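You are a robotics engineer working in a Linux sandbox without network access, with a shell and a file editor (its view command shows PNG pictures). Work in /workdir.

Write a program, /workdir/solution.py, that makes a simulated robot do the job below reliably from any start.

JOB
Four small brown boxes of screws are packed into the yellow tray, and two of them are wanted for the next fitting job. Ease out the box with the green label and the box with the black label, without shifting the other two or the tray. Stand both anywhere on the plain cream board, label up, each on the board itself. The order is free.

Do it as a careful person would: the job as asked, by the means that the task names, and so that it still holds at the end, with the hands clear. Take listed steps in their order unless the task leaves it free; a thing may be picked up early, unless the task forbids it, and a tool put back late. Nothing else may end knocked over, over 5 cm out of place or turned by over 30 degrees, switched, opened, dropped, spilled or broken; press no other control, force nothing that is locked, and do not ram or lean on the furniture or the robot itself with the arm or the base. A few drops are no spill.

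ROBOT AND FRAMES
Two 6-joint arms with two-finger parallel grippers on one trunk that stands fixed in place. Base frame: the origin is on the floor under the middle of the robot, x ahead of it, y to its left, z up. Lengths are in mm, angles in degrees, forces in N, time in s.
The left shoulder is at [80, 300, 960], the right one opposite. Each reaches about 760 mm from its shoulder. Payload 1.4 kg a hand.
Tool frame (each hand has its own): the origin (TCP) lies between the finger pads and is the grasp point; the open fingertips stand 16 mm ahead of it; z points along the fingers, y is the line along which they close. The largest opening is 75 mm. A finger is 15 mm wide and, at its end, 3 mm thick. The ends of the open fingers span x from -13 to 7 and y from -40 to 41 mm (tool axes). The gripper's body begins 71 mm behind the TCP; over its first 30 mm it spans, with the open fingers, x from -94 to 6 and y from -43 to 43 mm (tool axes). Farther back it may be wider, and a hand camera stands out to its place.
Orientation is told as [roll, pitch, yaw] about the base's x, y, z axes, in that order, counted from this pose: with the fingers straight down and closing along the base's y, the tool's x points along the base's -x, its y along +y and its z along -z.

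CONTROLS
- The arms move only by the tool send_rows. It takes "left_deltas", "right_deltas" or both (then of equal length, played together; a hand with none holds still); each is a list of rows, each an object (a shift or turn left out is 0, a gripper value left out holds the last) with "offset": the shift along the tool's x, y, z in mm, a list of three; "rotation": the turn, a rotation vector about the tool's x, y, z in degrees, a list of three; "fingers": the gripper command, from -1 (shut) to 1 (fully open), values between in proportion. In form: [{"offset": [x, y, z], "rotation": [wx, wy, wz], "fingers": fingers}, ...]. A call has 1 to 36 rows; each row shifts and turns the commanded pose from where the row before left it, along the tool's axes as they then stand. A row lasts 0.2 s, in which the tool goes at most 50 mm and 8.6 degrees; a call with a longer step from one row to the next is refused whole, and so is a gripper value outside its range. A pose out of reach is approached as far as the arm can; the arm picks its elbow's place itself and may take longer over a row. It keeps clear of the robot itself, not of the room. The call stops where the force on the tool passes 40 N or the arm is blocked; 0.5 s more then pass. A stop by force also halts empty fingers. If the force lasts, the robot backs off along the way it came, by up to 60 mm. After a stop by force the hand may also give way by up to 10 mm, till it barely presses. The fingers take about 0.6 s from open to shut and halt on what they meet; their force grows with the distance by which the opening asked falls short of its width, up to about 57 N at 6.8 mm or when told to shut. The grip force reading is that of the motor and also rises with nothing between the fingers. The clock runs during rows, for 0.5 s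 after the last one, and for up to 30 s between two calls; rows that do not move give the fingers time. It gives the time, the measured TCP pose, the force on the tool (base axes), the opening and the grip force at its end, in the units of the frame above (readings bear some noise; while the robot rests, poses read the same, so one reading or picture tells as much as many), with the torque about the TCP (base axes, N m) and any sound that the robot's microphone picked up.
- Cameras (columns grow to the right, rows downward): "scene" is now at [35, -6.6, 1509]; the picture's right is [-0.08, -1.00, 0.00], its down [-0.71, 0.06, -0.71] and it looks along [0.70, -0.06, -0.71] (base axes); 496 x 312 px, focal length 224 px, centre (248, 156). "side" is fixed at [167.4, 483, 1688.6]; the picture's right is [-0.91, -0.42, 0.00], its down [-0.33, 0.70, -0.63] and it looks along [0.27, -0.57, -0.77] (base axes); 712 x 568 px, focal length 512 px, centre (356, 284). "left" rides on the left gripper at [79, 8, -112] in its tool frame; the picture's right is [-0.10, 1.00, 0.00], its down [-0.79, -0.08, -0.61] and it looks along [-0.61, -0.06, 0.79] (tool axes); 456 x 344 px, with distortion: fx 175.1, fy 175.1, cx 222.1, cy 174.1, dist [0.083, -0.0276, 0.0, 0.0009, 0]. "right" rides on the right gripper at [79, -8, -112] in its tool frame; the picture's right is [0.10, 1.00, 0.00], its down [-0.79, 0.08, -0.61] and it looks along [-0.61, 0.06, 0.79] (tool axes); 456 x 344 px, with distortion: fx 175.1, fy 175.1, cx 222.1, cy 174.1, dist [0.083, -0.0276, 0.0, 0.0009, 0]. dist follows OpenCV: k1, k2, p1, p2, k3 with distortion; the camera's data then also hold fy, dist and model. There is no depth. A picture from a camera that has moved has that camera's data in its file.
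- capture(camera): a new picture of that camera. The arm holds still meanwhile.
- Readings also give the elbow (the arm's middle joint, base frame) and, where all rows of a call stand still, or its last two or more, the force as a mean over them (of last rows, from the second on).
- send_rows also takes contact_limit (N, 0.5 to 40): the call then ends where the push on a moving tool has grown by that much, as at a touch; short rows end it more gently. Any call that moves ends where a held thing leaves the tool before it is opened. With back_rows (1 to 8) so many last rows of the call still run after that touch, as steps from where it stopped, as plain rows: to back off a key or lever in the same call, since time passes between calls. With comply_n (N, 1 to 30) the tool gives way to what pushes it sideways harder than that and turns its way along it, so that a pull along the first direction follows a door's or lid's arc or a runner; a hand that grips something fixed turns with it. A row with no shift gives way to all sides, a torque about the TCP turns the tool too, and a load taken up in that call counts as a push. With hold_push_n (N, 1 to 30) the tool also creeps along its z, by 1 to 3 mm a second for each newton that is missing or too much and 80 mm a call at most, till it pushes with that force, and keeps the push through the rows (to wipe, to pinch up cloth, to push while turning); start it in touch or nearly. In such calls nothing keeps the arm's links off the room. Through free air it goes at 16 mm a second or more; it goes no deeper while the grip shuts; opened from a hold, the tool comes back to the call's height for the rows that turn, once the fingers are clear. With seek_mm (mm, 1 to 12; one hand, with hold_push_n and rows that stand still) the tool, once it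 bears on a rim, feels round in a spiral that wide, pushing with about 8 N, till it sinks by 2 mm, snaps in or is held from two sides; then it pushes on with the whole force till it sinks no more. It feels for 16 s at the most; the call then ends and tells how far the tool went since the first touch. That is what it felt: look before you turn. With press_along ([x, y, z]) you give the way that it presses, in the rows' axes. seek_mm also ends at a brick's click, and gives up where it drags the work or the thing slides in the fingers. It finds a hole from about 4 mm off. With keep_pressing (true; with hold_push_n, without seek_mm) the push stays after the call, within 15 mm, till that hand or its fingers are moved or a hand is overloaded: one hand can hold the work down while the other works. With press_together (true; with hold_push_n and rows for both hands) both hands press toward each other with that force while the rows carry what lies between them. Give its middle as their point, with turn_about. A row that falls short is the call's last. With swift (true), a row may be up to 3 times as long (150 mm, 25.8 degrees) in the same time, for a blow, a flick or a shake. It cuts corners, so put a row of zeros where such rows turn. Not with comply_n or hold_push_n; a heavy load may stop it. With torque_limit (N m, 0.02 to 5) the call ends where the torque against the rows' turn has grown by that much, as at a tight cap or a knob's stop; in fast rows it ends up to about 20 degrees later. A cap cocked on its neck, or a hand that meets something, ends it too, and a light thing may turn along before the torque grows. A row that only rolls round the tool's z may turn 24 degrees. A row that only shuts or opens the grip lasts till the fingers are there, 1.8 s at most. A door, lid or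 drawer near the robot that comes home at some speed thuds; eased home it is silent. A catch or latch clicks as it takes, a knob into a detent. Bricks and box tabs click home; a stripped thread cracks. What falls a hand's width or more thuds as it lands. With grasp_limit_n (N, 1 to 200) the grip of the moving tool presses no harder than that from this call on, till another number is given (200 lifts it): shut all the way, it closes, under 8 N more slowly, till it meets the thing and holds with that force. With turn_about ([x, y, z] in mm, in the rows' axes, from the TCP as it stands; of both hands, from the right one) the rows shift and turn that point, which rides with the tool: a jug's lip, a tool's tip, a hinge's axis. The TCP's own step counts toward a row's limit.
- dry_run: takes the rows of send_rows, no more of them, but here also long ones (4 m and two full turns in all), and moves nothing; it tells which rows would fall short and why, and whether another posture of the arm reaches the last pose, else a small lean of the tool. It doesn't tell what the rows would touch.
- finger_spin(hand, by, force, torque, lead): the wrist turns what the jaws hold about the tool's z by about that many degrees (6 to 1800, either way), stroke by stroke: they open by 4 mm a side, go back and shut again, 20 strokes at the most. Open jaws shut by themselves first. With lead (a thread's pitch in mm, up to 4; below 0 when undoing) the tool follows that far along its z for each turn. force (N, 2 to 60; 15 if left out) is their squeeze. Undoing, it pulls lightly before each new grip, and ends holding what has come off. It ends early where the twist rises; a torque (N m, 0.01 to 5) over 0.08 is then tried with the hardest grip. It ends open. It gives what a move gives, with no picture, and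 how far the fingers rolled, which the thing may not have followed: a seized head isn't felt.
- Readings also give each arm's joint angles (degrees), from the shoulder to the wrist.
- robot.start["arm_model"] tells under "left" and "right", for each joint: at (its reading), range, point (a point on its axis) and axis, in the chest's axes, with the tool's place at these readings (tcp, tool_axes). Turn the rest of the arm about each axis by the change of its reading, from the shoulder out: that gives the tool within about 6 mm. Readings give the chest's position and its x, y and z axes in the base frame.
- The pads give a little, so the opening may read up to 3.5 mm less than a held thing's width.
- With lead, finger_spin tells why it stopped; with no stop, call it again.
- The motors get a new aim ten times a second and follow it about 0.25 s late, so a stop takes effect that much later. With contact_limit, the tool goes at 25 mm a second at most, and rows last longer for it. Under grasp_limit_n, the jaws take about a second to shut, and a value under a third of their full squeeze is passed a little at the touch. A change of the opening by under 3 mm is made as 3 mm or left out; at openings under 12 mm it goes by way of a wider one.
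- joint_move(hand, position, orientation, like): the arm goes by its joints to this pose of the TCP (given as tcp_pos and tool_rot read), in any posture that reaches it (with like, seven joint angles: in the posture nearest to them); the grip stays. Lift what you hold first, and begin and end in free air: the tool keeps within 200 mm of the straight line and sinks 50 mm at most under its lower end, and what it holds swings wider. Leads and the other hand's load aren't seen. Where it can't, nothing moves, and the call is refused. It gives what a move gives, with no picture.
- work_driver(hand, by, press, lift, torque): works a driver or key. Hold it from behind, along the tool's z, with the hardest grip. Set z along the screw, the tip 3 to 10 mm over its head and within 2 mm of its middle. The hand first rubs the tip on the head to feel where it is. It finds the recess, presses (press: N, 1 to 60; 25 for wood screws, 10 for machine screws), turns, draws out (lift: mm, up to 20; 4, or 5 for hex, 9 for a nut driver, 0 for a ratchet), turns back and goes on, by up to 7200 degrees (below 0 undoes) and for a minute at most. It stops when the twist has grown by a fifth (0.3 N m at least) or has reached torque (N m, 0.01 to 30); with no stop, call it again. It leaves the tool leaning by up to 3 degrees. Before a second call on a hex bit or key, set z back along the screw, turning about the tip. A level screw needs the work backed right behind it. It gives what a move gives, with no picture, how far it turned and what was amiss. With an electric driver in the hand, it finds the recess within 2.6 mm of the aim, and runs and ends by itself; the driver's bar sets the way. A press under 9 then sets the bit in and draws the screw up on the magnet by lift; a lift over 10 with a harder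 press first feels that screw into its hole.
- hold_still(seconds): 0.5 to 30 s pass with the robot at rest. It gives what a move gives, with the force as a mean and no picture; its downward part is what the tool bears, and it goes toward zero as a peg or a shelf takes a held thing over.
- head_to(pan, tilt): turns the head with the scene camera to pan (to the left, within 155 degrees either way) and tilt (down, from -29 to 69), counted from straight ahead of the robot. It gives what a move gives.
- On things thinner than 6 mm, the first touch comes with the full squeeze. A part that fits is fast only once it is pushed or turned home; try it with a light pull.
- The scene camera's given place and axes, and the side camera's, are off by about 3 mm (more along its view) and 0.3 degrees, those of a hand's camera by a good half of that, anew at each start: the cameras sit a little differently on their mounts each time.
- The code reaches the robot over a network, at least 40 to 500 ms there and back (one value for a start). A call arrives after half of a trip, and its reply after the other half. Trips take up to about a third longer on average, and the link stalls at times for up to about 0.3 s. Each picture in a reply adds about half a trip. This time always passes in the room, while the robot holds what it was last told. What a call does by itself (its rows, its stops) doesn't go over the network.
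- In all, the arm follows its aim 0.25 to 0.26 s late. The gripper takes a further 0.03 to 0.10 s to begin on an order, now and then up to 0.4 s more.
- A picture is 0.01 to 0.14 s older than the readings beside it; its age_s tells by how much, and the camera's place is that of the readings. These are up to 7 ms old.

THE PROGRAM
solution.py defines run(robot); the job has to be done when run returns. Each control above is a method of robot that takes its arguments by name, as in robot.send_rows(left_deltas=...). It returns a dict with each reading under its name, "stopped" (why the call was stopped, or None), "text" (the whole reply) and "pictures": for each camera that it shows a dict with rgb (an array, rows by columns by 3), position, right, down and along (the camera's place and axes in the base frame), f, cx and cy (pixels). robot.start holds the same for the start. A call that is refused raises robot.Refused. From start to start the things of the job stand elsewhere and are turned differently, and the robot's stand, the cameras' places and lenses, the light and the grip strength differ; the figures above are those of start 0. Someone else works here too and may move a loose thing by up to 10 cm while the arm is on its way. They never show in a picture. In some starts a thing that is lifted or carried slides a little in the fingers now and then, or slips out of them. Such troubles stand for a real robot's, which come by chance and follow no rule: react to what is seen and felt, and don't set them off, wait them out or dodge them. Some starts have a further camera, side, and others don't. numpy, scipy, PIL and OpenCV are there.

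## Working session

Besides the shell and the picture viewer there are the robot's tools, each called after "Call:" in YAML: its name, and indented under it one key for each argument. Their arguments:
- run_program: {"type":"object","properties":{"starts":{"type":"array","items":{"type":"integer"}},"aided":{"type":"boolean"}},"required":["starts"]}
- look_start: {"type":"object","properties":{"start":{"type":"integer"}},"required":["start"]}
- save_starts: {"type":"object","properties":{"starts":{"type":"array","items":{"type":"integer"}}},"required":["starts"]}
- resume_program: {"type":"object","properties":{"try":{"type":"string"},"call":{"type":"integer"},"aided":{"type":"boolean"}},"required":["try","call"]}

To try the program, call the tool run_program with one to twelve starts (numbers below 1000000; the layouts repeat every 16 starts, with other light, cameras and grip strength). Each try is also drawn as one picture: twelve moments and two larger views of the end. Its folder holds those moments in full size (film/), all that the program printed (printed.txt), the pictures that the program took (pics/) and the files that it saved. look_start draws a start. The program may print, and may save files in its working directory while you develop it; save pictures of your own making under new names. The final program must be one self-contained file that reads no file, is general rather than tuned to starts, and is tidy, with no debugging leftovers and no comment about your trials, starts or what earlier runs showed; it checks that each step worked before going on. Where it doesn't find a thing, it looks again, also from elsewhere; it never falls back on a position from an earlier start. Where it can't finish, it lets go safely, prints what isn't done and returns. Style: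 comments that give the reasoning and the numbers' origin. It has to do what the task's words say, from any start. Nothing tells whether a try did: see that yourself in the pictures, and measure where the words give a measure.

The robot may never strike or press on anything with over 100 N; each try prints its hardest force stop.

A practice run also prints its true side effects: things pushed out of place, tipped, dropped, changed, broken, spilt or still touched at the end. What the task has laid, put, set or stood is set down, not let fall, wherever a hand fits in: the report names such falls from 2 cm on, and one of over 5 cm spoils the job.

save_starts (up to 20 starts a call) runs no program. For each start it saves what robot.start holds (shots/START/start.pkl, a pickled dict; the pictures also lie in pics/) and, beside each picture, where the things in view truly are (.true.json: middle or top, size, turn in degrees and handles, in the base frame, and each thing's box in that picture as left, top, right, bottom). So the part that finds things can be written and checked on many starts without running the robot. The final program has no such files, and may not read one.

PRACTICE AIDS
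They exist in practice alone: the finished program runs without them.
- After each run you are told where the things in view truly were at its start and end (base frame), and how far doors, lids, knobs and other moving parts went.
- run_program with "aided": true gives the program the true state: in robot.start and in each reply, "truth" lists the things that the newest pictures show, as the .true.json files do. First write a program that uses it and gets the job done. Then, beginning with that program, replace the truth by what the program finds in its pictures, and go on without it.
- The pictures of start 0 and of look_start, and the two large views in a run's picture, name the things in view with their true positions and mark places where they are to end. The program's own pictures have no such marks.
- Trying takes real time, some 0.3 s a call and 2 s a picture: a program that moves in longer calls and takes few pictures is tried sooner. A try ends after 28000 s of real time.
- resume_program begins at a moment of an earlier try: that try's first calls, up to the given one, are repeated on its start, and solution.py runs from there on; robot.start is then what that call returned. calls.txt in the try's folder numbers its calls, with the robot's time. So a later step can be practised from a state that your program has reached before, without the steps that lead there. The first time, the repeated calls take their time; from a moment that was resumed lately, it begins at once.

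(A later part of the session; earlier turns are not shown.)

```bash
cd /workdir; cat dev/job.py
```

```text
# ---------------------------------------------------------------------------
# The job
# ---------------------------------------------------------------------------
GRIP_FORCE = 25.0  # holds the heavier box (6 N) safely; the full 57 N would crush a carton
HEADROOM = 25.0    # under a carried box: the arm may sag by 10 mm, and the box slide as far
# Ways to reach the board, from roomy to tight: the fingers' forward lean (each 5 degrees add
# 20 mm of reach, but bring the camera lower), the stretch that the arm keeps in reserve, and
# a box's distance from the board's edge and from the next box.
PLANS = ((38, 30, 20, 30), (42, 25, 16, 26), (46, 20, 14, 24), (50, 16, 12, 22), (54, 12, 10, 22),
         (57, 5, 8, 20))
TIGHT = 7.0        # the least gap for a fingertip: its 3 mm, and 2 mm of doubt either side
GOOD_MATCH = 0.7   # in the right pose three quarters or more of the edges in view are found
ROUNDS = 14        # two boxes and a last look take three; the rest are for setbacks
HAND_SLACK = [6, 6, 6, 1.7, 1.7, 1.7]  # how far the hand's error changes with posture, mm and degrees


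class Job:
    def __init__(self, robot):
        self.robot = robot
        self.hands = [Hand(robot, side) for side in ("left", "right")]
        self.hand = self.hands[1]
        self.things = {}   # what stands on the bench, by name
        self.held = None   # the box in the hand, with its pose in the tool's frame
        self.home = None   # where that box was taken from
        self.home_error = None  # the hand's error as it was measured there
        self.stood = set()  # the boxes that were last let go on purpose, and did not just fall

    # ----- Looking -----

    def boxes(self, but=None):
        return [t for t in self.things.values() if t.name in LABEL_RGB and t.name != but]

    def support(self, place):
        """The tray or the board, whichever lies under this place; None on the bare bench."""
        return next((t for t in self.things.values() if t.name in FLOORS and t.inset(place.p) > 0), None)

    def group(self, place):
        """The names of what lies under this place and of all that stands on it too."""
        support = self.support(place)
        return [name for name, t in self.things.items() if not support or support.inset(t.pose.p) > 0]

    def carried(self):
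        return self.held.at(self.hand.pose @ self.held.pose)

    def on_board(self, name):
        return ({name, "board"} <= set(self.things)
                and self.things["board"].inset(self.things[name].outline()).min() > 0)

    def left_to_do(self):
        return [name for name in WANTED if not (name in self.stood and self.on_board(name))]

    def picture(self, camera):
        return View(self.robot.capture(camera=camera)["pictures"][camera])

    def vantages(self):
        """Pictures of the bench, from one place after another."""
        for pan, tilt in ((-3, 50), (-22, 44), (18, 56)):
            self.robot.head_to(pan=pan, tilt=tilt)
            yield self.picture("scene")
        if "side" in self.robot.start["pictures"]:
            yield self.picture("side")
        for self.hand in self.hands:
            # A lean of 15 degrees keeps the wrist off its stop at this height.
            self.hand.move(hand_pose([380, self.hand.arm.base[1] / 2, BENCH + 150], 0, 15), opening=0)
            view = self.hand.view()
            if self.things:
                self.look(list(self.things), view, far=True)
            self.park(self.hand)
            yield view

    def survey(self):
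        """Find the things afresh, and look on till all six are seen."""
        self.things = {}
        for view in self.vantages():
            self.things = recognise(view, self.things)
            if len(self.things) == len(FLOORS) + len(LABEL_RGB):
                break

    def register(self, view, name):
        """Bring the hand's pose roughly in line with the labels that its camera shows."""
        hand, box = self.hand, self.things[name]
        lids = find_lids(view, box.pose.out(UP * BOX[2] / 2), 130)
        if name in lids and abs(wrap(lids[name].yaw - box.pose.yaw)) > 90:
            # From afar a label's two ends can be mixed up; from here they cannot.
            self.things[name] = box.at(box.pose @ level(np.zeros(3), 180))
        # A label at the rim of the searched area may match in a wrong way, and is left out.
        seen = [n for n in lids if n in self.things
                and abs(wrap(lids[n].yaw - self.things[n].pose.yaw)) < 20
                and np.linalg.norm(self.things[n].pose.p - box.pose.p) < 110]
        if name not in seen:
            raise Setback(f"the hand's camera does not show the {name} label where it was seen")
        ends = np.array([(-30, 0, 0), (30, 0, 0)])
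        points = np.vstack([self.things[n].pose.out(ends + UP * BOX[2] / 2) for n in seen])
        pixels = np.vstack([view.pixels(lids[n].out(ends)) for n in seen])

        def misses(step):
            expected = view.pixels(points, hand.pose.nudged(step) @ hand.mount)
            return np.r_[(expected - pixels).ravel() / 3, step / HAND_SLACK / 1.6]

        result = least_squares(misses, np.zeros(6), loss="soft_l1")
        print("  register", seen, result.x, np.abs(result.fun).max().round(1))  # DEV
        if np.abs(misses(result.x)).max() > 3.5:
            raise Setback("the boxes are no longer where they were seen")
        hand.place_at(hand.pose.nudged(result.x))

    def look(self, names, view=None, far=False):
        """Measure in the hand's camera how the hand, the held box and these things truly stand.

        After a `far` move the hand's error has changed, and edges are sought farther afield.
        Gives for each of the things how much of its edges matched and how much is in view.
        """
        hand = self.hand
        view = view or hand.view()
        view.camera = hand.pose @ hand.mount
        if self.held:
            # The pads keep a box square to them, but it can slide between them.
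            slacks = [FIXED, [3, 0.5, 7, 0.3, 1, 0.3]]
            _, (box,), tally = fit(view, hand.pose, [self.carried()], slacks, [12, 8, 6, 4, 3, 2], tries=5)
            self.held = box.at(Pose(hand.pose.into(box.pose.p), self.held.pose.R))
            dev_show("held", view, view.camera, [box], tally, hand)  # DEV
            print("  held", self.held.pose.p, rotvec(self.held.pose.R))  # DEV
            cv2.fillConvexPoly(view.free, silhouette(view, box), 0)
        # First the hand alone, then the things as well, by as much as they may be off (mm).
        for spans, tries, loose in [([8, 6, 4, 3], 1, 0.7), ([22, 16, 12, 8, 6, 4, 3], 16, 2)][far:]:
            things = [self.things[name] for name in names]
            pose, _, _ = fit(view, hand.pose, things, [HAND_SLACK] + [FIXED] * len(things), spans, tries)
            slacks = [HAND_SLACK] + [loose_by(loose, 0.7 * loose)] * len(things)
            pose, things, tally = fit(view, pose, things, slacks, [5, 4, 3, 2, 2] if loose > 1 else [3, 2, 2])
            dev_show("far" if loose > 1 else "look", view, pose @ hand.mount, things, tally, hand)  # DEV
            if share(tally.sum(0)) > GOOD_MATCH:
                break
        hand.place_at(pose)
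        view.camera = pose @ hand.mount
        self.things.update(zip(names, things))
        return dict(zip(names, tally))

    # ----- Planning -----

    def spot(self, box, grip, plan):
        """Where to stand the box so that the other wanted one has room too, or None.

        `grip` is the hand's pose in the box's frame.
        """
        _, reserve, edge, gap = plan
        board, arm = self.things["board"], self.hand.arm
        spots = []
        for u, v, swing in itertools.product(range(-48, 49, 4), range(-132, 133, 4), (0, -15, 15)):
            p = board.pose.out([u, v, (BOARD[2] + BOX[2]) / 2])
            there = box.at(level(p, arm.heading(p) + swing - grip.yaw))
            hand = there.pose.shifted(UP * HEADROOM) @ grip
            if arm.reserve(hand) > reserve and board.inset(there.outline()).min() > edge:
                # The camera trails low, 140 mm behind the fingers, and needs its own room.
                camera = level(hand.p, hand.yaw).out(CORNERS * (60, 20, 0) - (100, 0, 0))
                spots.append((arm.reserve(hand) - abs(swing) / 5, there.pose, there.outline(), camera))
        for other in self.boxes(but=box.name):
            spots = [s for s in spots if clearance(np.array(s[2:]), other.outline()).min() > gap]
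        spots.sort(key=lambda s: -s[0])
        if set(self.left_to_do()) <= {box.name}:
            return spots[0][1] if spots else None
        # The first box goes beyond the second's place, so that nothing is carried over it.
        shapes = np.array([s[2:] for s in spots])
        way = np.array([np.linalg.norm(s[1].p - self.home.p) for s in spots])
        for i in range(1, len(spots)):
            first, second = np.where(way[i] > way[:i], [[i] * i, range(i)], [range(i), [i] * i])
            free = clearance(shapes[first, :1], shapes[second]).min(1) > gap + 6
            if free.any():
                return spots[first[free.argmax()]][1]
        return None

    def slot(self, name):
        """The middle of a box's lid, facing away from the arm, and the gaps left and right of it."""
        box = self.things[name]
        heading = self.hand.arm.heading(box.pose.p)
        lid = level(box.pose.out(UP * BOX[2] / 2), heading + wrap(box.pose.yaw - heading, 180))
        # A leaning finger passes the lid's edge between 35 mm before its middle and 10 mm beyond.
        sides = lid.out([[(u, side * BOX[1] / 2, 0) for u in (-35, -12, 10)] for side in (1, -1)])
        gaps = [-other.inset(sides).max(1) for other in self.boxes(but=name)]
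        return lid, np.min(gaps + [(30, 30)], axis=0)

    def grip_pose(self, name, tilt, above=None):
        """The hand's pose for gripping a box, or so far `above` its lid, and its opening.

        The fingers are wedges. Their tips enter in the middle of the gaps; then they keep close
        to the box, rather than to its neighbours, and go as deep as the gaps let them.
        """
        lid, gaps = self.slot(name)
        play = np.clip((gaps - 4) / 2, 1, 5)
        if above is None:
            play = np.minimum(play, 1.5)
            along = np.interp(-np.clip(gaps.min() - 4.5, 5, 9), -WEDGE[1], WEDGE[0])
            above = along * np.cos(np.radians(tilt)) + 6 * np.sin(np.radians(tilt))
        # The pads bear 4 mm ahead of the TCP, and so over the box's middle.
        return hand_pose(lid.out([-4, (play[0] - play[1]) / 2, above]), lid.yaw, tilt), BOX[1] + play.sum()

    # ----- Moving -----

    def park(self, hand):
        """Raise the hand and swing it outward, out of the head camera's view of the work."""
        outward = np.sign(hand.arm.base[1])
        rest = hand_pose(hand.arm.base + (190, outward * 170, 80), outward * 35, 15)
        if np.linalg.norm(rest.p - hand.pose.p) > 30:
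            hand.move(hand.pose.shifted(UP * max(0, BENCH + 120 - hand.pose.p[2])), rest, opening=0)

    def approach(self, name):
        """Bring the nearer hand over a box and find the box anew; gives the lean to grip it with."""
        box = self.things[name]
        self.hand = hand = min(self.hands, key=lambda h: np.linalg.norm(h.arm.base - box.pose.p))
        self.home = box.pose
        for plan in PLANS:
            tilt = plan[0]
            over, _ = self.grip_pose(name, tilt, 80)
            if hand.arm.reserve(over) > plan[1] and self.spot(box, hand_pose(UP * BOX[2] / 2, 0, tilt), plan):
                break
        else:
            raise Setback(f"the {name} box and a free place on the board are not both within reach")
        print("  plan", name, plan)  # DEV

        # From above and behind, the camera sees the lids past the shut fingers.
        back = turn(UP * over.yaw) @ (-1, 0, 0)
        vantage = hand_pose(over.p + 55 * back, over.yaw, 27)
        hand.move(vantage.shifted(back * max(0, 25 - hand.arm.reserve(vantage))), opening=0)
        view = hand.view()
        if not hand.calibrated:
            hand.calibrate(view)
        self.register(view, name)
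        self.check(name, view, far=True)
        print("  gaps", self.slot(name)[1])  # DEV
        return tilt

    def check(self, name, view=None, far=False):
        """Look at a box and what is round it, and make sure that it is still there."""
        if share(self.look(self.group(self.things[name].pose), view, far)[name]) < 0.55:
            raise Setback(f"the {name} box is no longer where it was seen")

    def ease_aside(self, name, tilt):
        """Drag a box away from a neighbour that leaves no room for a finger, by its lid."""
        hand = self.hand
        lid, gaps = self.slot(name)
        # The fingers go some 7 mm before the box follows: the joints have play, and the tips give.
        side, way = np.sign(gaps[0] - gaps[1]), min(abs(gaps[0] - gaps[1]) / 2, 10) + 7
        # The shut fingers, 17 mm lower than the TCP, bear near the tight edge: it does not tip so.
        touch = hand_pose(lid.out([-4, -18 * side, 17]), lid.yaw, tilt)
        hand.engaged = True
        hand.move(touch.shifted(UP * 18), speed=120)
        self.check(name, far=True)
        hand.move(touch.shifted(UP * 3), speed=40)
        hand.move(touch, speed=30, load=-7)
        start, across = hand.pose, side * lid.R[:, 1]
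        for lead in range(14, 50, 4):  # the soft arm lags by up to 25 mm behind such a pull
            hand.move(start.shifted(across * lead), speed=30)
            print("  drag", lead, difference(hand.pose, start), round(hand.weigh(), 1))  # DEV
            if (hand.pose.p - start.p) @ across > way:
                break
        hand.move(hand.pose, speed=30, load=0)

    def grip(self, name, tilt):
        """Grip a box between its neighbours, checking the hand's place at each step down."""
        hand = self.hand
        # The fingertips are 16 mm lower than the TCP: clear of the lid, at it, in the gaps, home.
        heights, stage, opening, landings = (36, 23, 8, None), 0, 0, 0
        hand.engaged = True
        for step in range(14):
            goal, wanted = self.grip_pose(name, tilt, heights[stage])
            if abs(wanted - opening) > 3:  # the least change that the gripper makes
                opening = wanted
            hand.move(goal, opening=opening, speed=50 if step else 120)
            self.check(name, far=not step)
            goal, _ = self.grip_pose(name, tilt, heights[stage])
            miss = level(goal.p, goal.yaw).into(hand.pose.p)
            print("  miss", heights[stage], miss, rotvec(hand.pose.R @ goal.R.T), round(opening, 1))  # DEV
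            if stage > 1 and miss[2] > 7:
                # A finger has landed on a lid: up again, rather than drag it, and once only.
                stage, landings = 1, landings + 1
            elif (np.abs(miss) < ((8, 5, 6), (5, 1.5, 4), (5, 2, 4), (5, 3, 2.5))[stage]).all():
                stage += 1
            if stage == len(heights) or landings > 1:
                break
        if stage < len(heights):
            raise Setback(f"the fingers do not get round the {name} box")

        hand.set_opening(0, grasp_limit_n=GRIP_FORCE)
        if not hand.holds_box:
            raise Setback(f"the fingers did not shut on the {name} box")
        self.check(name)
        box = self.things.pop(name)
        self.held = box.at(hand.pose.inverse() @ box.pose)
        self.home, self.home_error = box.pose, hand.error
        self.stood.discard(name)
        print("  held", self.held.pose.p, rotvec(self.held.pose.R))  # DEV

    def lift(self):
        """Take up the box's weight bit by bit, so that it does not jump, and draw it straight up."""
        hand = self.hand
        start = hand.pose
        for load in np.arange(2.5, 11, 1.5):
            hand.move(start.shifted(UP * 4), speed=30, load=load)
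            print("  lift miss", difference(hand.pose, start), "load", load, round(hand.weigh(), 1))  # DEV
            if hand.pose.p[2] > start.p[2] + 5:
                break
        else:
            raise Setback(f"the {self.held.name} box does not come up")
        hand.load = hand.weigh()
        hand.move(start.shifted(UP * (BOX[2] + HEADROOM)), speed=50)
        hand.load = hand.weigh()
        print("  lift miss", difference(hand.pose, start), "load", round(hand.load, 1))  # DEV
        self.look(self.group(self.home))

    def passing_height(self, box):
        """How high the box's middle has to be here to clear what lies under it or close by."""
        tops = [t.top for t in self.things.values() if clearance(box.outline(), t.outline()) < 20]
        return max([BENCH] + tops) + HEADROOM + BOX[2] / 2

    def carry(self, goal):
        """Take the held box to above `goal`, level and just clear of whatever lies on the way."""
        start = self.carried().pose
        path = [between(level(start.p, start.yaw), goal, share) for share in np.linspace(0, 1, 25)]
        places = np.array([pose.p for pose in path])
        heights = np.array([self.passing_height(self.held.at(pose)) for pose in path])
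        # It climbs and sinks on ramps, which the soft arm can follow.
        apart = np.linalg.norm(places[:, None, :2] - places[:, :2], axis=2)
        places[:, 2] = (heights - 0.7 * apart).max(1)
        grip = self.held.pose.inverse()
        self.hand.move(*[Pose(p, pose.R) @ grip for p, pose in zip(places, path)], speed=110)

    def set_down(self, spot):
        """Bring the held box to `spot`, stand it there and let go."""
        there, support = self.held.at(spot), self.support(spot)
        # It may be off by what keeps it on its support and leaves a finger's room beside it.
        room = [clearance(there.outline(), other.outline()) - 11 for other in self.boxes()]
        room += [support.inset(there.outline()).min() - 3] if support else []
        tolerance = max(4, min([12] + room))
        self.carry(spot)
        for attempt in range(7):
            if share(sum(self.look(self.group(spot), far=not attempt).values())) < GOOD_MATCH:
                raise Setback("the place for the box is no longer where it was seen")
            box = self.carried()
            aside = np.linalg.norm((box.outline() - there.outline())[:, :2], axis=1).max()
            low = box.foot < there.foot + 8
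            print("  box miss", difference(box.pose, spot), "aside", aside.round(1), "tol", round(tolerance, 1), "weigh", round(self.hand.weigh(), 1))  # DEV
            if low and aside < tolerance:
                return self.release()
            if not low and abs(self.hand.weigh() - self.hand.load) > 2.5:  # more than friction explains
                self.hand.load = self.hand.weigh()
            # Down only from nearly above the spot, and never sideways along the support.
            down = not low and aside < tolerance + 4
            height = spot.p[2] - 2 if down else self.passing_height(there)
            self.shift(Pose([*spot.p[:2], height], spot.R) @ self.held.pose.inverse())
        raise Setback("the box does not get to its place")

    def shift(self, pose, load=None):
        """A short move with a box. Under a load the robot may take its lag for a block and stop."""
        try:
            self.hand.move(pose, speed=45, load=load)
        except Setback:
            if not self.hand.holds_box:
                raise

    def release(self):
        """Lower the box till something bears it and a newton more, and only then open."""
        hand = self.hand
        start = hand.pose
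        for depth in range(2, 100, 6):
            self.shift(start.shifted(UP * -depth), load=-1.5)
            print("  borne", round(hand.weigh(), 1), difference(hand.pose, start))  # DEV
            if hand.weigh() < 0 or start.p[2] - hand.pose.p[2] < depth - 8:
                break
        self.shift(hand.pose, load=0)
        # In the row's 14 mm gaps a finger has only 2 mm to spare.
        crowded = any(clearance(self.carried().outline(), other.outline()) < 17 for other in self.boxes())
        hand.set_opening(BOX[1] + (4 if crowded else 8))
        self.stood.add(self.held.name)
        self.held = None

    # ----- The whole -----

    def clear(self):
        """Open an empty hand, draw it up and back out of any gap, and park both."""
        hand = self.hand
        self.held, hand.load = None, 0.0
        if hand.engaged:
            if BOX[1] / 2 < hand.gap < BOX[1] + 2:
                hand.set_opening(BOX[1] + 4)
            back = turn(UP * hand.pose.yaw) @ (-1, 0, 0)
            hand.move(hand.pose.shifted(UP * 30 + 15 * back), hand.pose.shifted(UP * 70 + 80 * back), speed=90)
            hand.engaged = False
        for each in self.hands:
            each.error = IDENTITY
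            self.park(each)

    def free_spot(self):
        grip = self.held.pose.inverse()
        spot = next(filter(None, (self.spot(self.held, grip, plan) for plan in PLANS)), None)
        if not spot:
            raise Setback("no free place on the board is within reach")
        print("  spot", spot.p, round(spot.yaw), "reserve", round(self.hand.arm.reserve(spot @ grip)))  # DEV
        return spot

    def put_back(self):
        """Stand a box that is still in the hand where it came from."""
        if self.held and self.hand.holds_box:
            self.hand.error = self.home_error
            self.set_down(self.home)

    def step(self):
        """Begin with empty hands and a fresh look, and take the next box to the board.

        Gives False when none is left.
        """
        self.put_back()
        self.clear()
        self.survey()
        if not self.left_to_do():
            return False
        name = self.left_to_do()[0]
        missing = {*FLOORS, name} - set(self.things)
        if missing:
            raise Setback("not found: " + ", ".join(sorted(missing)))
        tilt = self.approach(name)
        gaps = self.slot(name)[1]
        if gaps.min() < TIGHT < gaps.mean() - 1:
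            self.ease_aside(name, tilt)
        else:
            self.grip(name, tilt)
            self.lift()
            self.set_down(self.free_spot())
        return True

    def wind_up(self):
        """Put a box that is still in the hand back, or else down where it is, and draw back."""
        self.attempt(self.put_back)
        if self.held and self.hand.holds_box:
            self.attempt(self.release)
        self.attempt(self.clear)
        self.attempt(self.survey)

    def attempt(self, action):
        """What the action returns, or None if it meets with a setback."""
        try:
            return action()
        except (Setback, self.robot.Refused) as why:
            print("Setback:", why)
            return None


def run(robot):
    job = Job(robot)
    for _ in range(ROUNDS):
        if job.attempt(job.step) is False:
            break
    else:
        job.wind_up()
    undone = [name for name in WANTED if not job.on_board(name)]
    for name in undone:
        print(f"Not done: the box with the {name} label was not seen standing on the board.")
    if not undone:
        print("Done: both boxes stand on the board.")
```

```bash
cd /workdir; cat dev/head.py dev/vision.py
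```

```text
"""Take the green and the black box of screws out of the tray and stand them on the board.

The head camera finds the tray, the board and the four boxes. The gaps between the boxes are
only 14 mm and the arm's readings are off by more than half of that, so the hand is steered by
its own camera: a model of the boxes is laid over the edges in each picture, which tells where
the hand truly is. Each box is gripped across its width, drawn straight up, carried low and
lowered till the board bears it. The work goes in rounds that each begin with a fresh look, so a
box that slips out, or a thing that has been moved, is simply dealt with in the next round.
"""
import copy
import itertools

import cv2
import numpy as np
from scipy.ndimage import gaussian_filter1d
from scipy.optimize import least_squares
from scipy.spatial.transform import Rotation

# ---------------------------------------------------------------------------
# The things of the job (mm; colours as sRGB under the workshop's light)
# ---------------------------------------------------------------------------
WANTED = ("green", "black")              # the lighter one first: it has the longer way
BENCH = 900.0                            # height of the bench top
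BOX = np.array([85.0, 60.0, 55.0])       # length, width, height
BOARD = np.array([170.0, 340.0, 18.0])
TRAY = np.array([200.0, 340.0, 35.0])
TRAY_WALL = 3.0                          # thickness of the tray's floor and walls
FLOORS = {"tray": TRAY_WALL, "board": BOARD[2]}  # how far over the bench a box stands on them
LABEL = (27.5, 17.0)                     # half sides of the label, centred on the lid
STRIPE = (1.7, 9.8)                      # its yellow stripe, across from the middle
LABEL_RGB = {"green": (35, 112, 55), "black": (34, 32, 28),
             "purple": (88, 56, 108), "blue": (38, 76, 132)}
CARD_RGB, STRIPE_RGB, PRINT_RGB = (146, 108, 68), (190, 168, 58), (215, 208, 195)
BOARD_RGB, BENCH_RGB, TRAY_RGB = (200, 180, 146), (126, 100, 68), (135, 100, 24)

WORKPLACE = np.array([520.0, 0.0, BENCH])  # middle of the part of the bench that the arms reach

UP = np.array([0.0, 0.0, 1.0])
FIXED = [0] * 6
CORNERS = np.array([(1, 1, 0), (-1, 1, 0), (-1, -1, 0), (1, -1, 0)])


def turn(rotvec):
    """Rotation matrix of a rotation vector in degrees."""
    return Rotation.from_rotvec(rotvec, degrees=True).as_matrix()


def rotvec(matrix):
    return Rotation.from_matrix(matrix).as_rotvec(degrees=True)


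def frame(axes):
    """The rotation with these axes. They come rounded, which would add up from look to look."""
    return turn(rotvec(np.transpose(axes)))


def wrap(angle, period=360.0):
    return (angle + period / 2) % period - period / 2


class Pose:
    """A place and three axes (the columns of R) in the base frame."""

    def __init__(self, p, R):
        self.p, self.R = np.array(p, float), np.array(R, float)

    def __matmul__(self, other):
        return Pose(self.out(other.p), self.R @ other.R)

    def inverse(self):
        return Pose(-self.R.T @ self.p, self.R.T)

    def out(self, local):
        return np.asarray(local) @ self.R.T + self.p

    def into(self, points):
        return (np.asarray(points) - self.p) @ self.R

    def shifted(self, by):
        return Pose(self.p + by, self.R)

    def nudged(self, step):
        """Shifted by step[:3] and turned by step[3:], along and about its own axes."""
        return self @ Pose(step[:3], turn(step[3:]))

    @property
    def yaw(self):
        """Heading of the y axis, which is level for a box and for the jaws alike."""
        return np.degrees(np.arctan2(-self.R[0, 1], self.R[1, 1]))


IDENTITY = Pose(np.zeros(3), np.eye(3))


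def level(p, yaw):
    return Pose(p, turn(UP * yaw))


class Thing:
    """A block of known size, with the straight edges that a picture shows of it."""

    def __init__(self, name, size, pose):
        self.name, self.half, self.pose = name, size / 2, pose
        # The cartons' edges are rounded, and show half a millimetre inside the block.
        half = self.half - (0.5 if name in LABEL_RGB else 0.0)
        corners = np.array(list(itertools.product((-1, 1), repeat=3))) * half
        edges = [(a, b) for a, b in itertools.combinations(corners, 2) if (a != b).sum() == 1]
        self.solids = [(np.zeros(3), half)]
        if name in LABEL_RGB:
            (u, v), z = LABEL, self.half[2]
            edges += [((-u, y, z), (u, y, z)) for y in (-v, v) + STRIPE]
            edges += [((x, -v, z), (x, v, z)) for x in (-u, u)]
        elif name == "tray":
            self.solids = []
            for axis, sign in itertools.product((0, 1), (-1, 1)):
                middle, wall = np.zeros(3), half.copy()
                middle[axis], wall[axis] = sign * (half[axis] - TRAY_WALL / 2), TRAY_WALL / 2
                self.solids.append((middle, wall))
        # Each edge is cut in pieces of about 14 mm, the corners left out.
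        pieces, printed = [], []
        for number, (a, b) in enumerate(np.array(edges)):
            count = int(np.clip(np.linalg.norm(b - a) / 14, 1, 10))
            cuts = a + np.linspace(0.06, 0.94, count + 1)[:, None] * (b - a)
            pieces += list(zip(cuts[:-1], cuts[1:]))
            printed += [number >= 12] * count
        self.pieces, self.printed = np.array(pieces), np.array(printed)

    @property
    def top(self):
        return self.pose.p[2] + self.half[2]

    @property
    def foot(self):
        return self.pose.p[2] - self.half[2]

    def at(self, pose):
        other = copy.copy(self)
        other.pose = pose
        return other

    def outline(self):
        """The four corners as seen from above."""
        return self.pose.out(CORNERS * self.half)

    def inset(self, points):
        """How far each point lies inside the outline (below 0: outside)."""
        return (self.half[:2] - np.abs(self.pose.into(points)[..., :2])).min(-1)

    def hides(self, eye, points):
        """Whether this thing stands between the eye and each point (slab test)."""
        start = self.pose.into(eye)
        ray = self.pose.into(points) - start
        ray[np.abs(ray) < 1e-9] = 1e-9
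        hidden = np.zeros(len(points), bool)
        for middle, half in self.solids:
            # 0.6 mm smaller, so that an edge is not hidden by its own faces.
            a, b = (middle - half + 0.6 - start) / ray, (middle + half - 0.6 - start) / ray
            enter, leave = np.minimum(a, b).max(1), np.maximum(a, b).min(1)
            hidden |= (enter < leave) & (enter < 1) & (leave > 0)
        return hidden


def clearance(a, b):
    """The gap between two outlines, or stacks of them (below 0: they overlap)."""
    a, b = np.broadcast_arrays(a[..., :2], b[..., :2])
    sides = np.concatenate([np.diff(c[..., :3, :], axis=-2) for c in (a, b)], -2)
    axes = (sides / np.linalg.norm(sides, axis=-1, keepdims=True)).swapaxes(-1, -2)
    a, b = a @ axes, b @ axes
    return np.maximum(a.min(-2) - b.max(-2), b.min(-2) - a.max(-2)).max(-1)


# ---------------------------------------------------------------------------
# Seeing
# ---------------------------------------------------------------------------
class View:
    """One picture with its camera."""

    def __init__(self, picture):
        self.rgb = np.asarray(picture["rgb"], np.float32)
        self.camera = Pose(picture["position"], frame([picture[k] for k in ("right", "down", "along")]))
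        self.focal = np.array([picture["f"], picture.get("fy", picture["f"])])
        self.centre = np.array([picture["cx"], picture["cy"]]) - 0.5  # to array indices
        self.dist = picture.get("dist", np.zeros(5))
        self.root = np.sqrt(self.rgb)  # evens out the contrast of bright and shaded edges
        self.mount = IDENTITY  # the camera in the frame of what carries it
        self.free = np.ones(self.rgb.shape[:2], np.float32)  # 0.5: the hand, 0: a held box

    @property
    def carrier(self):
        return self.camera @ self.mount.inverse()

    def pixels(self, points, camera=None):
        local = (camera or self.camera).into(points)
        depth = np.maximum(local[..., 2], 1e-3)
        # Far outside the picture the lens formula would fold back into it.
        x, y = (np.clip(local[..., i] / depth, -1.8, 1.8) for i in (0, 1))
        k1, k2, p1, p2, k3 = self.dist
        r2 = x * x + y * y
        near = np.minimum(r2, 3.0)
        radial = 1 + near * (k1 + near * (k2 + near * k3))
        bent = np.stack([x * radial + 2 * p1 * x * y + p2 * (r2 + 2 * x * x),
                         y * radial + 2 * p2 * x * y + p1 * (r2 + 2 * y * y)], -1)
        return np.where(local[..., 2:] > 1, bent * self.focal + self.centre, -1e3)

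    def read(self, image, pixels):
        flat = pixels.reshape(len(pixels), -1, 2).astype(np.float32)
        values = cv2.remap(image, flat, None, cv2.INTER_LINEAR, borderValue=0)
        return values.reshape(pixels.shape[:-1] + image.shape[2:])


def silhouette(view, box):
    corners = np.vstack([box.outline() + s * box.half[2] * box.pose.R[:, 2] for s in (-1, 1)])
    return cv2.convexHull(view.pixels(corners).round().astype(np.int32))


def mask_hand(view, tool, gap):
    """Blank out the fingers and the gripper's body in a hand camera's picture."""
    h, rows, columns = gap / 2, *view.free.shape
    finger = np.array([(9, h - 1, 20), (9, h + 4, 20), (-13, h - 1, 16), (9, h + 27, -45),
                       (9, h + 27, -72), (9, h - 1, -72), (-62, h - 1, -60)])
    body = np.array([(9, -70, -58), (9, 70, -58), (-94, -70, -58), (-94, 70, -58)])
    shapes = [view.pixels(tool.out(part)) for part in (finger, finger * (1, -1, 1), body)]
    shapes[2] = np.vstack([shapes[2], (0, rows), (columns, rows)])
    for shape in shapes:
        cv2.fillConvexPoly(view.free, cv2.convexHull(shape.round().astype(np.int32)), 0.5)


def tone(rgb):
    """Brightness and two colour differences, on a log scale.

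    There exposure and colour cast are mere offsets, which a correlation ignores.
    """
    r, g, b = np.moveaxis(np.log(rgb + 20), -1, 0)
    return np.stack([(r + g + b) / 6, r - g, 0.7 * (g - b)], -1).astype(np.float32)


def yellowness(rgb):
    """1 on the tray (green over blue about 3 to 1), 0 on wood and card (1.5) and on orange."""
    r, g, b = np.moveaxis(rgb + 10, -1, 0)
    return (np.clip((g / b - 1.8) / 0.6, 0, 1) * (r < 1.8 * g))[..., None].astype(np.float32)


def paint(half, cell, patches):
    """A pattern as seen from above (rows along x), from patches of (x0, x1, y0, y1, rgb)."""
    shape = [2 * int(h / cell) + 1 for h in half]
    x, y = np.meshgrid(*[(np.arange(5 * n) - (5 * n - 1) / 2) * cell / 5 for n in shape],
                       indexing="ij")
    image = np.zeros(x.shape + (3,), np.float32)
    for x0, x1, y0, y1, rgb in patches:
        image[(x >= x0) & (x <= x1) & (y >= y0) & (y <= y1)] = rgb
    image = cv2.GaussianBlur(image, (0, 0), 3.5, sigmaY=6)  # as soft as the pictures will be
    return cv2.resize(image, shape[::-1], interpolation=cv2.INTER_AREA)


def lid_pattern(colour, cell):
    (u, v), ink = LABEL, np.array(LABEL_RGB[colour])
    lettered = 0.6 * ink + 0.4 * np.array(PRINT_RGB)
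    return paint((37, 26), cell, [(-99, 99, -99, 99, CARD_RGB), (-u, u, -v, v, ink),
                                  (-u, u, *STRIPE, STRIPE_RGB), (-24, 24, -13, -2, lettered),
                                  (-24, 5, 11, 16, lettered)])


def slab_pattern(size, rgb, cell):
    """A plain rectangle with 25 mm of bench all round it."""
    x, y = size[:2] / 2
    return paint((x + 25, y + 25), cell, [(-999, 999, -999, 999, BENCH_RGB), (-x, x, -y, y, rgb)])


def search(view, patterns, feature, cell, middle, radius, yaws):
    """Slide patterns over the level plane through `middle`, at each of the yaws.

    Gives the matches as (correlation, name, pose), the best first, and of several
    at one place only the best.
    """
    patterns = {name: feature(pattern) for name, pattern in patterns.items()}
    rows, columns = next(iter(patterns.values())).shape[:2]
    count = int(radius / cell) + max(rows, columns) // 2
    steps = np.arange(-count, count + 1) * cell
    grid = np.stack([*np.meshgrid(steps, steps, indexing="ij"), np.zeros((len(steps),) * 2)], -1)
    cell_px = cell * view.focal[0] / np.linalg.norm(middle - view.camera.p)
    image = cv2.GaussianBlur(view.rgb, (0, 0), max(0.3, 0.3 * cell_px))
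    inner = np.s_[rows // 2:-(rows // 2), columns // 2:-(columns // 2)]
    matches = []
    for yaw in yaws:
        points = level(middle, yaw).out(grid)
        pixels = view.pixels(points)
        flat, seen = view.read(image, pixels), view.read(view.free, pixels) > 0.99
        if not seen.any():
            return []
        flat[~seen] = flat[seen].mean(0)
        flat = feature(cv2.GaussianBlur(flat, (3, 7), 0.5, sigmaY=1.1))
        enough = cv2.blur(seen.astype(np.float32), (columns, rows))[inner] > 0.75
        for name, pattern in patterns.items():
            # A correlation counts only where the contrast is a third of the pattern's or more.
            contrast = cv2.matchTemplate(flat, pattern, cv2.TM_CCOEFF) / (
                pattern.var((0, 1)).sum() * rows * columns)
            score = cv2.matchTemplate(flat, pattern, cv2.TM_CCOEFF_NORMED)
            score *= enough & (contrast > 0.33)
            peaks = (score > 0.4) & (score == cv2.dilate(score, np.ones((9, 9), np.uint8)))
            matches += [(float(s), name, level(p, yaw))
                        for s, p in zip(score[peaks], points[inner][peaks])]
    kept = []
    for match in sorted(matches, key=lambda m: -m[0]):
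        if all(np.linalg.norm(match[2].p - k[2].p) > min(rows, columns) * cell for k in kept):
            kept.append(match)
    return kept


def edge_marks(view, camera, things, span):
    """Look across each visible piece of edge, `span` pixels either way, for the real edge.

    Gives, for each thing: the pieces' middles in its own frame, the pixels where the edge
    was found, the directions across it, the pieces' weights and how clear the edge was (0..1).
    """
    across = np.arange(-span - 1.5, span + 1.6, 0.5)
    marks = []
    for thing in things:
        a, b = thing.pieces[:, :1], thing.pieces[:, 1:]
        local = a + np.linspace(0.1, 0.9, 5)[:, None] * (b - a)
        points = thing.pose.out(local)
        pixels = view.pixels(points, camera)
        along = pixels[:, -1] - pixels[:, 0]
        length = np.linalg.norm(along, axis=1) + 1e-9
        normal = along[:, ::-1] * (1, -1) / length[:, None]
        probes = pixels[:, :, None] + across[:, None] * normal[:, None, None]
        # The hand lies at tool x under 10 and cannot hide what is on the camera's side of that.
        in_front = view.mount.out(camera.into(points[:, 2]))[:, 0] > 10
        free = view.read(view.free, probes).min((1, 2))
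        good = (length > 1.5) & (free > np.where(in_front, 0.49, 0.99))
        # A label's lines are 7 mm apart; seen at a slant they run together and match anything.
        sideways = np.cross(UP, (b - a)[:, 0] / np.linalg.norm(b - a, axis=2))
        apart = view.pixels(thing.pose.out(local[:, 2] + 7 * sideways), camera) - pixels[:, 2]
        good &= ~thing.printed | (np.abs((apart * normal).sum(1)) > 0.8 + 0.4 * span)
        for other in things if good.any() else ():
            good &= ~other.hides(camera.p, points.reshape(-1, 3)).reshape(-1, 5).any(1)
        profile = view.read(view.root, probes).mean(1)
        slope = np.linalg.norm(gaussian_filter1d(profile, 1.2, axis=1, order=1), axis=2) * 2
        peak = (slope >= np.roll(slope, 1, 1)) & (slope > np.roll(slope, -1, 1))
        # A clear edge near the expected place beats a stronger one farther off.
        merit = peak * (np.abs(across) <= span) * np.minimum(slope, 1.0)
        merit = merit * np.exp(-0.5 * (across / (0.6 * span)) ** 2)
        row, at = np.arange(len(merit)), np.clip(merit.argmax(1), 1, len(across) - 2)
        before, top, after = slope[row, at - 1], slope[row, at], slope[row, at + 1]
        bend = np.minimum(before - 2 * top + after, -1e-6)
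        offset = across[at] + 0.5 * np.clip(0.5 * (before - after) / bend, -1, 1)
        # The grain alone makes slopes of up to about 0.15.
        clear = np.clip((top - 0.15) / 0.5, 0, 1) * (merit.max(1) > 0)
        found = pixels[:, 2] + offset[:, None] * normal
        weight = np.clip(length / 12, 0.5, 2.5)
        marks.append([part[good] for part in (local[:, 2], found, normal, weight, clear)])
    return marks


def loose_by(shift, twist):
    """The slack of a thing that stands flat: it can only shift (mm) and twist (degrees)."""
    return [shift, shift, 0, 0, 0, twist]


def fit(view, carrier, things, slacks, spans, tries=1):
    """Adjust the camera's carrier and the things till their edges lie on the picture's.

    `slacks` has the expected error of the carrier and of each thing, as six numbers (mm along
    and degrees about its own axes); 0 holds that number fixed. Further tries begin from
    scattered poses, since an edge that is far off locks on to its neighbour. Gives the carrier's
    pose, the things, and for each thing how much of its edges matched and how much is in view.
    """
    slack = np.array(slacks, float)
    loose = slack > 0

    def placed(values):
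        steps = np.zeros_like(slack)
        steps[loose] = values * slack[loose]
        return (carrier.nudged(steps[0]) @ view.mount,
                [t.at(t.pose.nudged(step)) if step.any() else t for t, step in zip(things, steps[1:])])

    def misses(values, marks):
        camera, moved = placed(values)
        return [((view.pixels(t.pose.out(local), camera) - found) * normal).sum(1)
                for t, (local, found, normal, _, _) in zip(moved, marks)]

    def settle(values):
        for span in spans:
            marks = edge_marks(view, *placed(values), span)
            trust = np.concatenate([weight * clear for *_, weight, clear in marks])
            miss = np.concatenate(misses(values, marks))
            unit = np.eye(len(values))
            rates = np.transpose([(np.concatenate(misses(values + 0.01 * row, marks)) - miss) / 0.01
                                  for row in unit])
            change = np.zeros(len(values))
            for _ in range(6):  # reweighting lets wrongly matched pieces drop out
                weight = trust / ((0.25 * span) ** 2 + (miss + rates @ change) ** 2)
                change = -np.linalg.solve((rates.T * weight) @ rates + unit,
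                                          rates.T @ (weight * miss) + values)
            values = values + change
        marks = edge_marks(view, *placed(values), 3)
        tally = np.array([(weight[(np.abs(miss) < 1.2) & (clear > 0.1)].sum(), weight.sum())
                          for miss, (*_, weight, clear) in zip(misses(values, marks), marks)])
        matched, in_view = tally.sum(0)
        return matched - 0.5 * (in_view - matched) - 0.5 * values @ values, values, tally

    guesses = np.random.default_rng(0).normal(size=(tries, loose.sum()))
    guesses[0] = 0
    _, values, tally = max(map(settle, guesses), key=lambda result: result[0])
    camera, moved = placed(values)
    return camera @ view.mount.inverse(), moved, tally


def share(tally):
    """The part of a thing's edges in view that matched; a few pieces prove nothing."""
    return tally[0] / max(tally[1], 8)


def find_lids(view, middle, radius):
    """The lids round `middle`, as if at its height, by the colour of their labels."""
    patterns = {colour: lid_pattern(colour, 3) for colour in LABEL_RGB}
    lids = {}
    for score, name, pose in search(view, patterns, tone, 3, middle, radius, range(-180, 180, 12)):
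        if score > 0.55:  # a label gives 0.65 or more, the workshop's clutter under 0.5
            lids.setdefault(name, pose)
    return lids


def find_slab(view, boxes, name):
    """The tray or the board, or None if it is not in plain view."""
    if name == "tray":
        # Its walls are yellow too, and lengthen it along the line of sight.
        sight = WORKPLACE - view.camera.p
        size, rgb, feature, least = TRAY, TRAY_RGB, yellowness, 0.7
        extent = TRAY + TRAY[2] * np.abs(sight / sight[2])
    else:
        size, rgb, feature, least, extent = BOARD, BOARD_RGB, tone, 0.85, BOARD
    # With the boxes painted over in its own colour, it is a plain rectangle wherever they stand.
    plain = copy.copy(view)
    plain.rgb = view.rgb.copy()
    for box in boxes:
        cv2.fillConvexPoly(plain.rgb, silhouette(view, box), rgb)
    matches = search(plain, {name: slab_pattern(extent, rgb, 8)}, feature, 8,
                     WORKPLACE + BOARD[2] * UP, 450, range(-90, 90, 5))
    # In plain view it correlates by 0.75 or more, the machines' pale tables by 0.6 at most.
    if not matches or matches[0][0] < 0.7:
        return None
    pose = matches[0][2]
    slab = Thing(name, size, level([*pose.p[:2], BENCH + size[2] / 2], pose.yaw))
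    slacks = [FIXED, loose_by(6, 3)] + [FIXED] * len(boxes)
    _, things, tally = fit(view, view.carrier, [slab] + boxes, slacks, [4, 3, 3, 2, 2], tries=8)
    print("  slab", name, round(matches[0][0], 2), round(share(tally[0]), 2), things[0].pose.p, pose.p)  # DEV
    # Nearly all of the board's edges show; the tray's are partly yellow on yellow.
    return things[0] if share(tally[0]) > least else None


def recognise(view, known):
    """The tray, the board and the boxes in a picture from afar, beyond those `known` already."""
    # The lids are sought halfway between their heights in the tray and on the board.
    lids = find_lids(view, WORKPLACE + UP * (BOX[2] + np.mean(list(FLOORS.values()))), 420)
    boxes = [Thing(name, BOX, lid.shifted(-UP * BOX[2] / 2)) for name, lid in lids.items()]
    slabs = list(filter(None, (known.get(name) or find_slab(view, boxes, name) for name in FLOORS)))
    # Each box then slides along its line of sight till it stands on what lies under it.
    # That this is the bare bench can be told only with both the tray and the board found.
    standing = []
    for box in boxes:
        floors = [FLOORS[slab.name] for slab in slabs if slab.inset(box.pose.p) > 0]
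        if floors or len(slabs) == len(FLOORS):
            ray = lids[box.name].p - view.camera.p
            rise = BENCH + max(floors, default=0) - box.foot
            standing.append(box.at(box.pose.shifted(ray * rise / ray[2])))
    things = slabs + standing
    if standing:
        slacks = [FIXED] * (1 + len(slabs)) + [loose_by(3, 6)] * len(standing)
        _, things, tally = fit(view, view.carrier, things, slacks, [5, 4, 3, 2, 2])
        dev_show("survey", view, view.camera, things, tally)  # DEV
    return {**{t.name: t for t in things}, **known}
```

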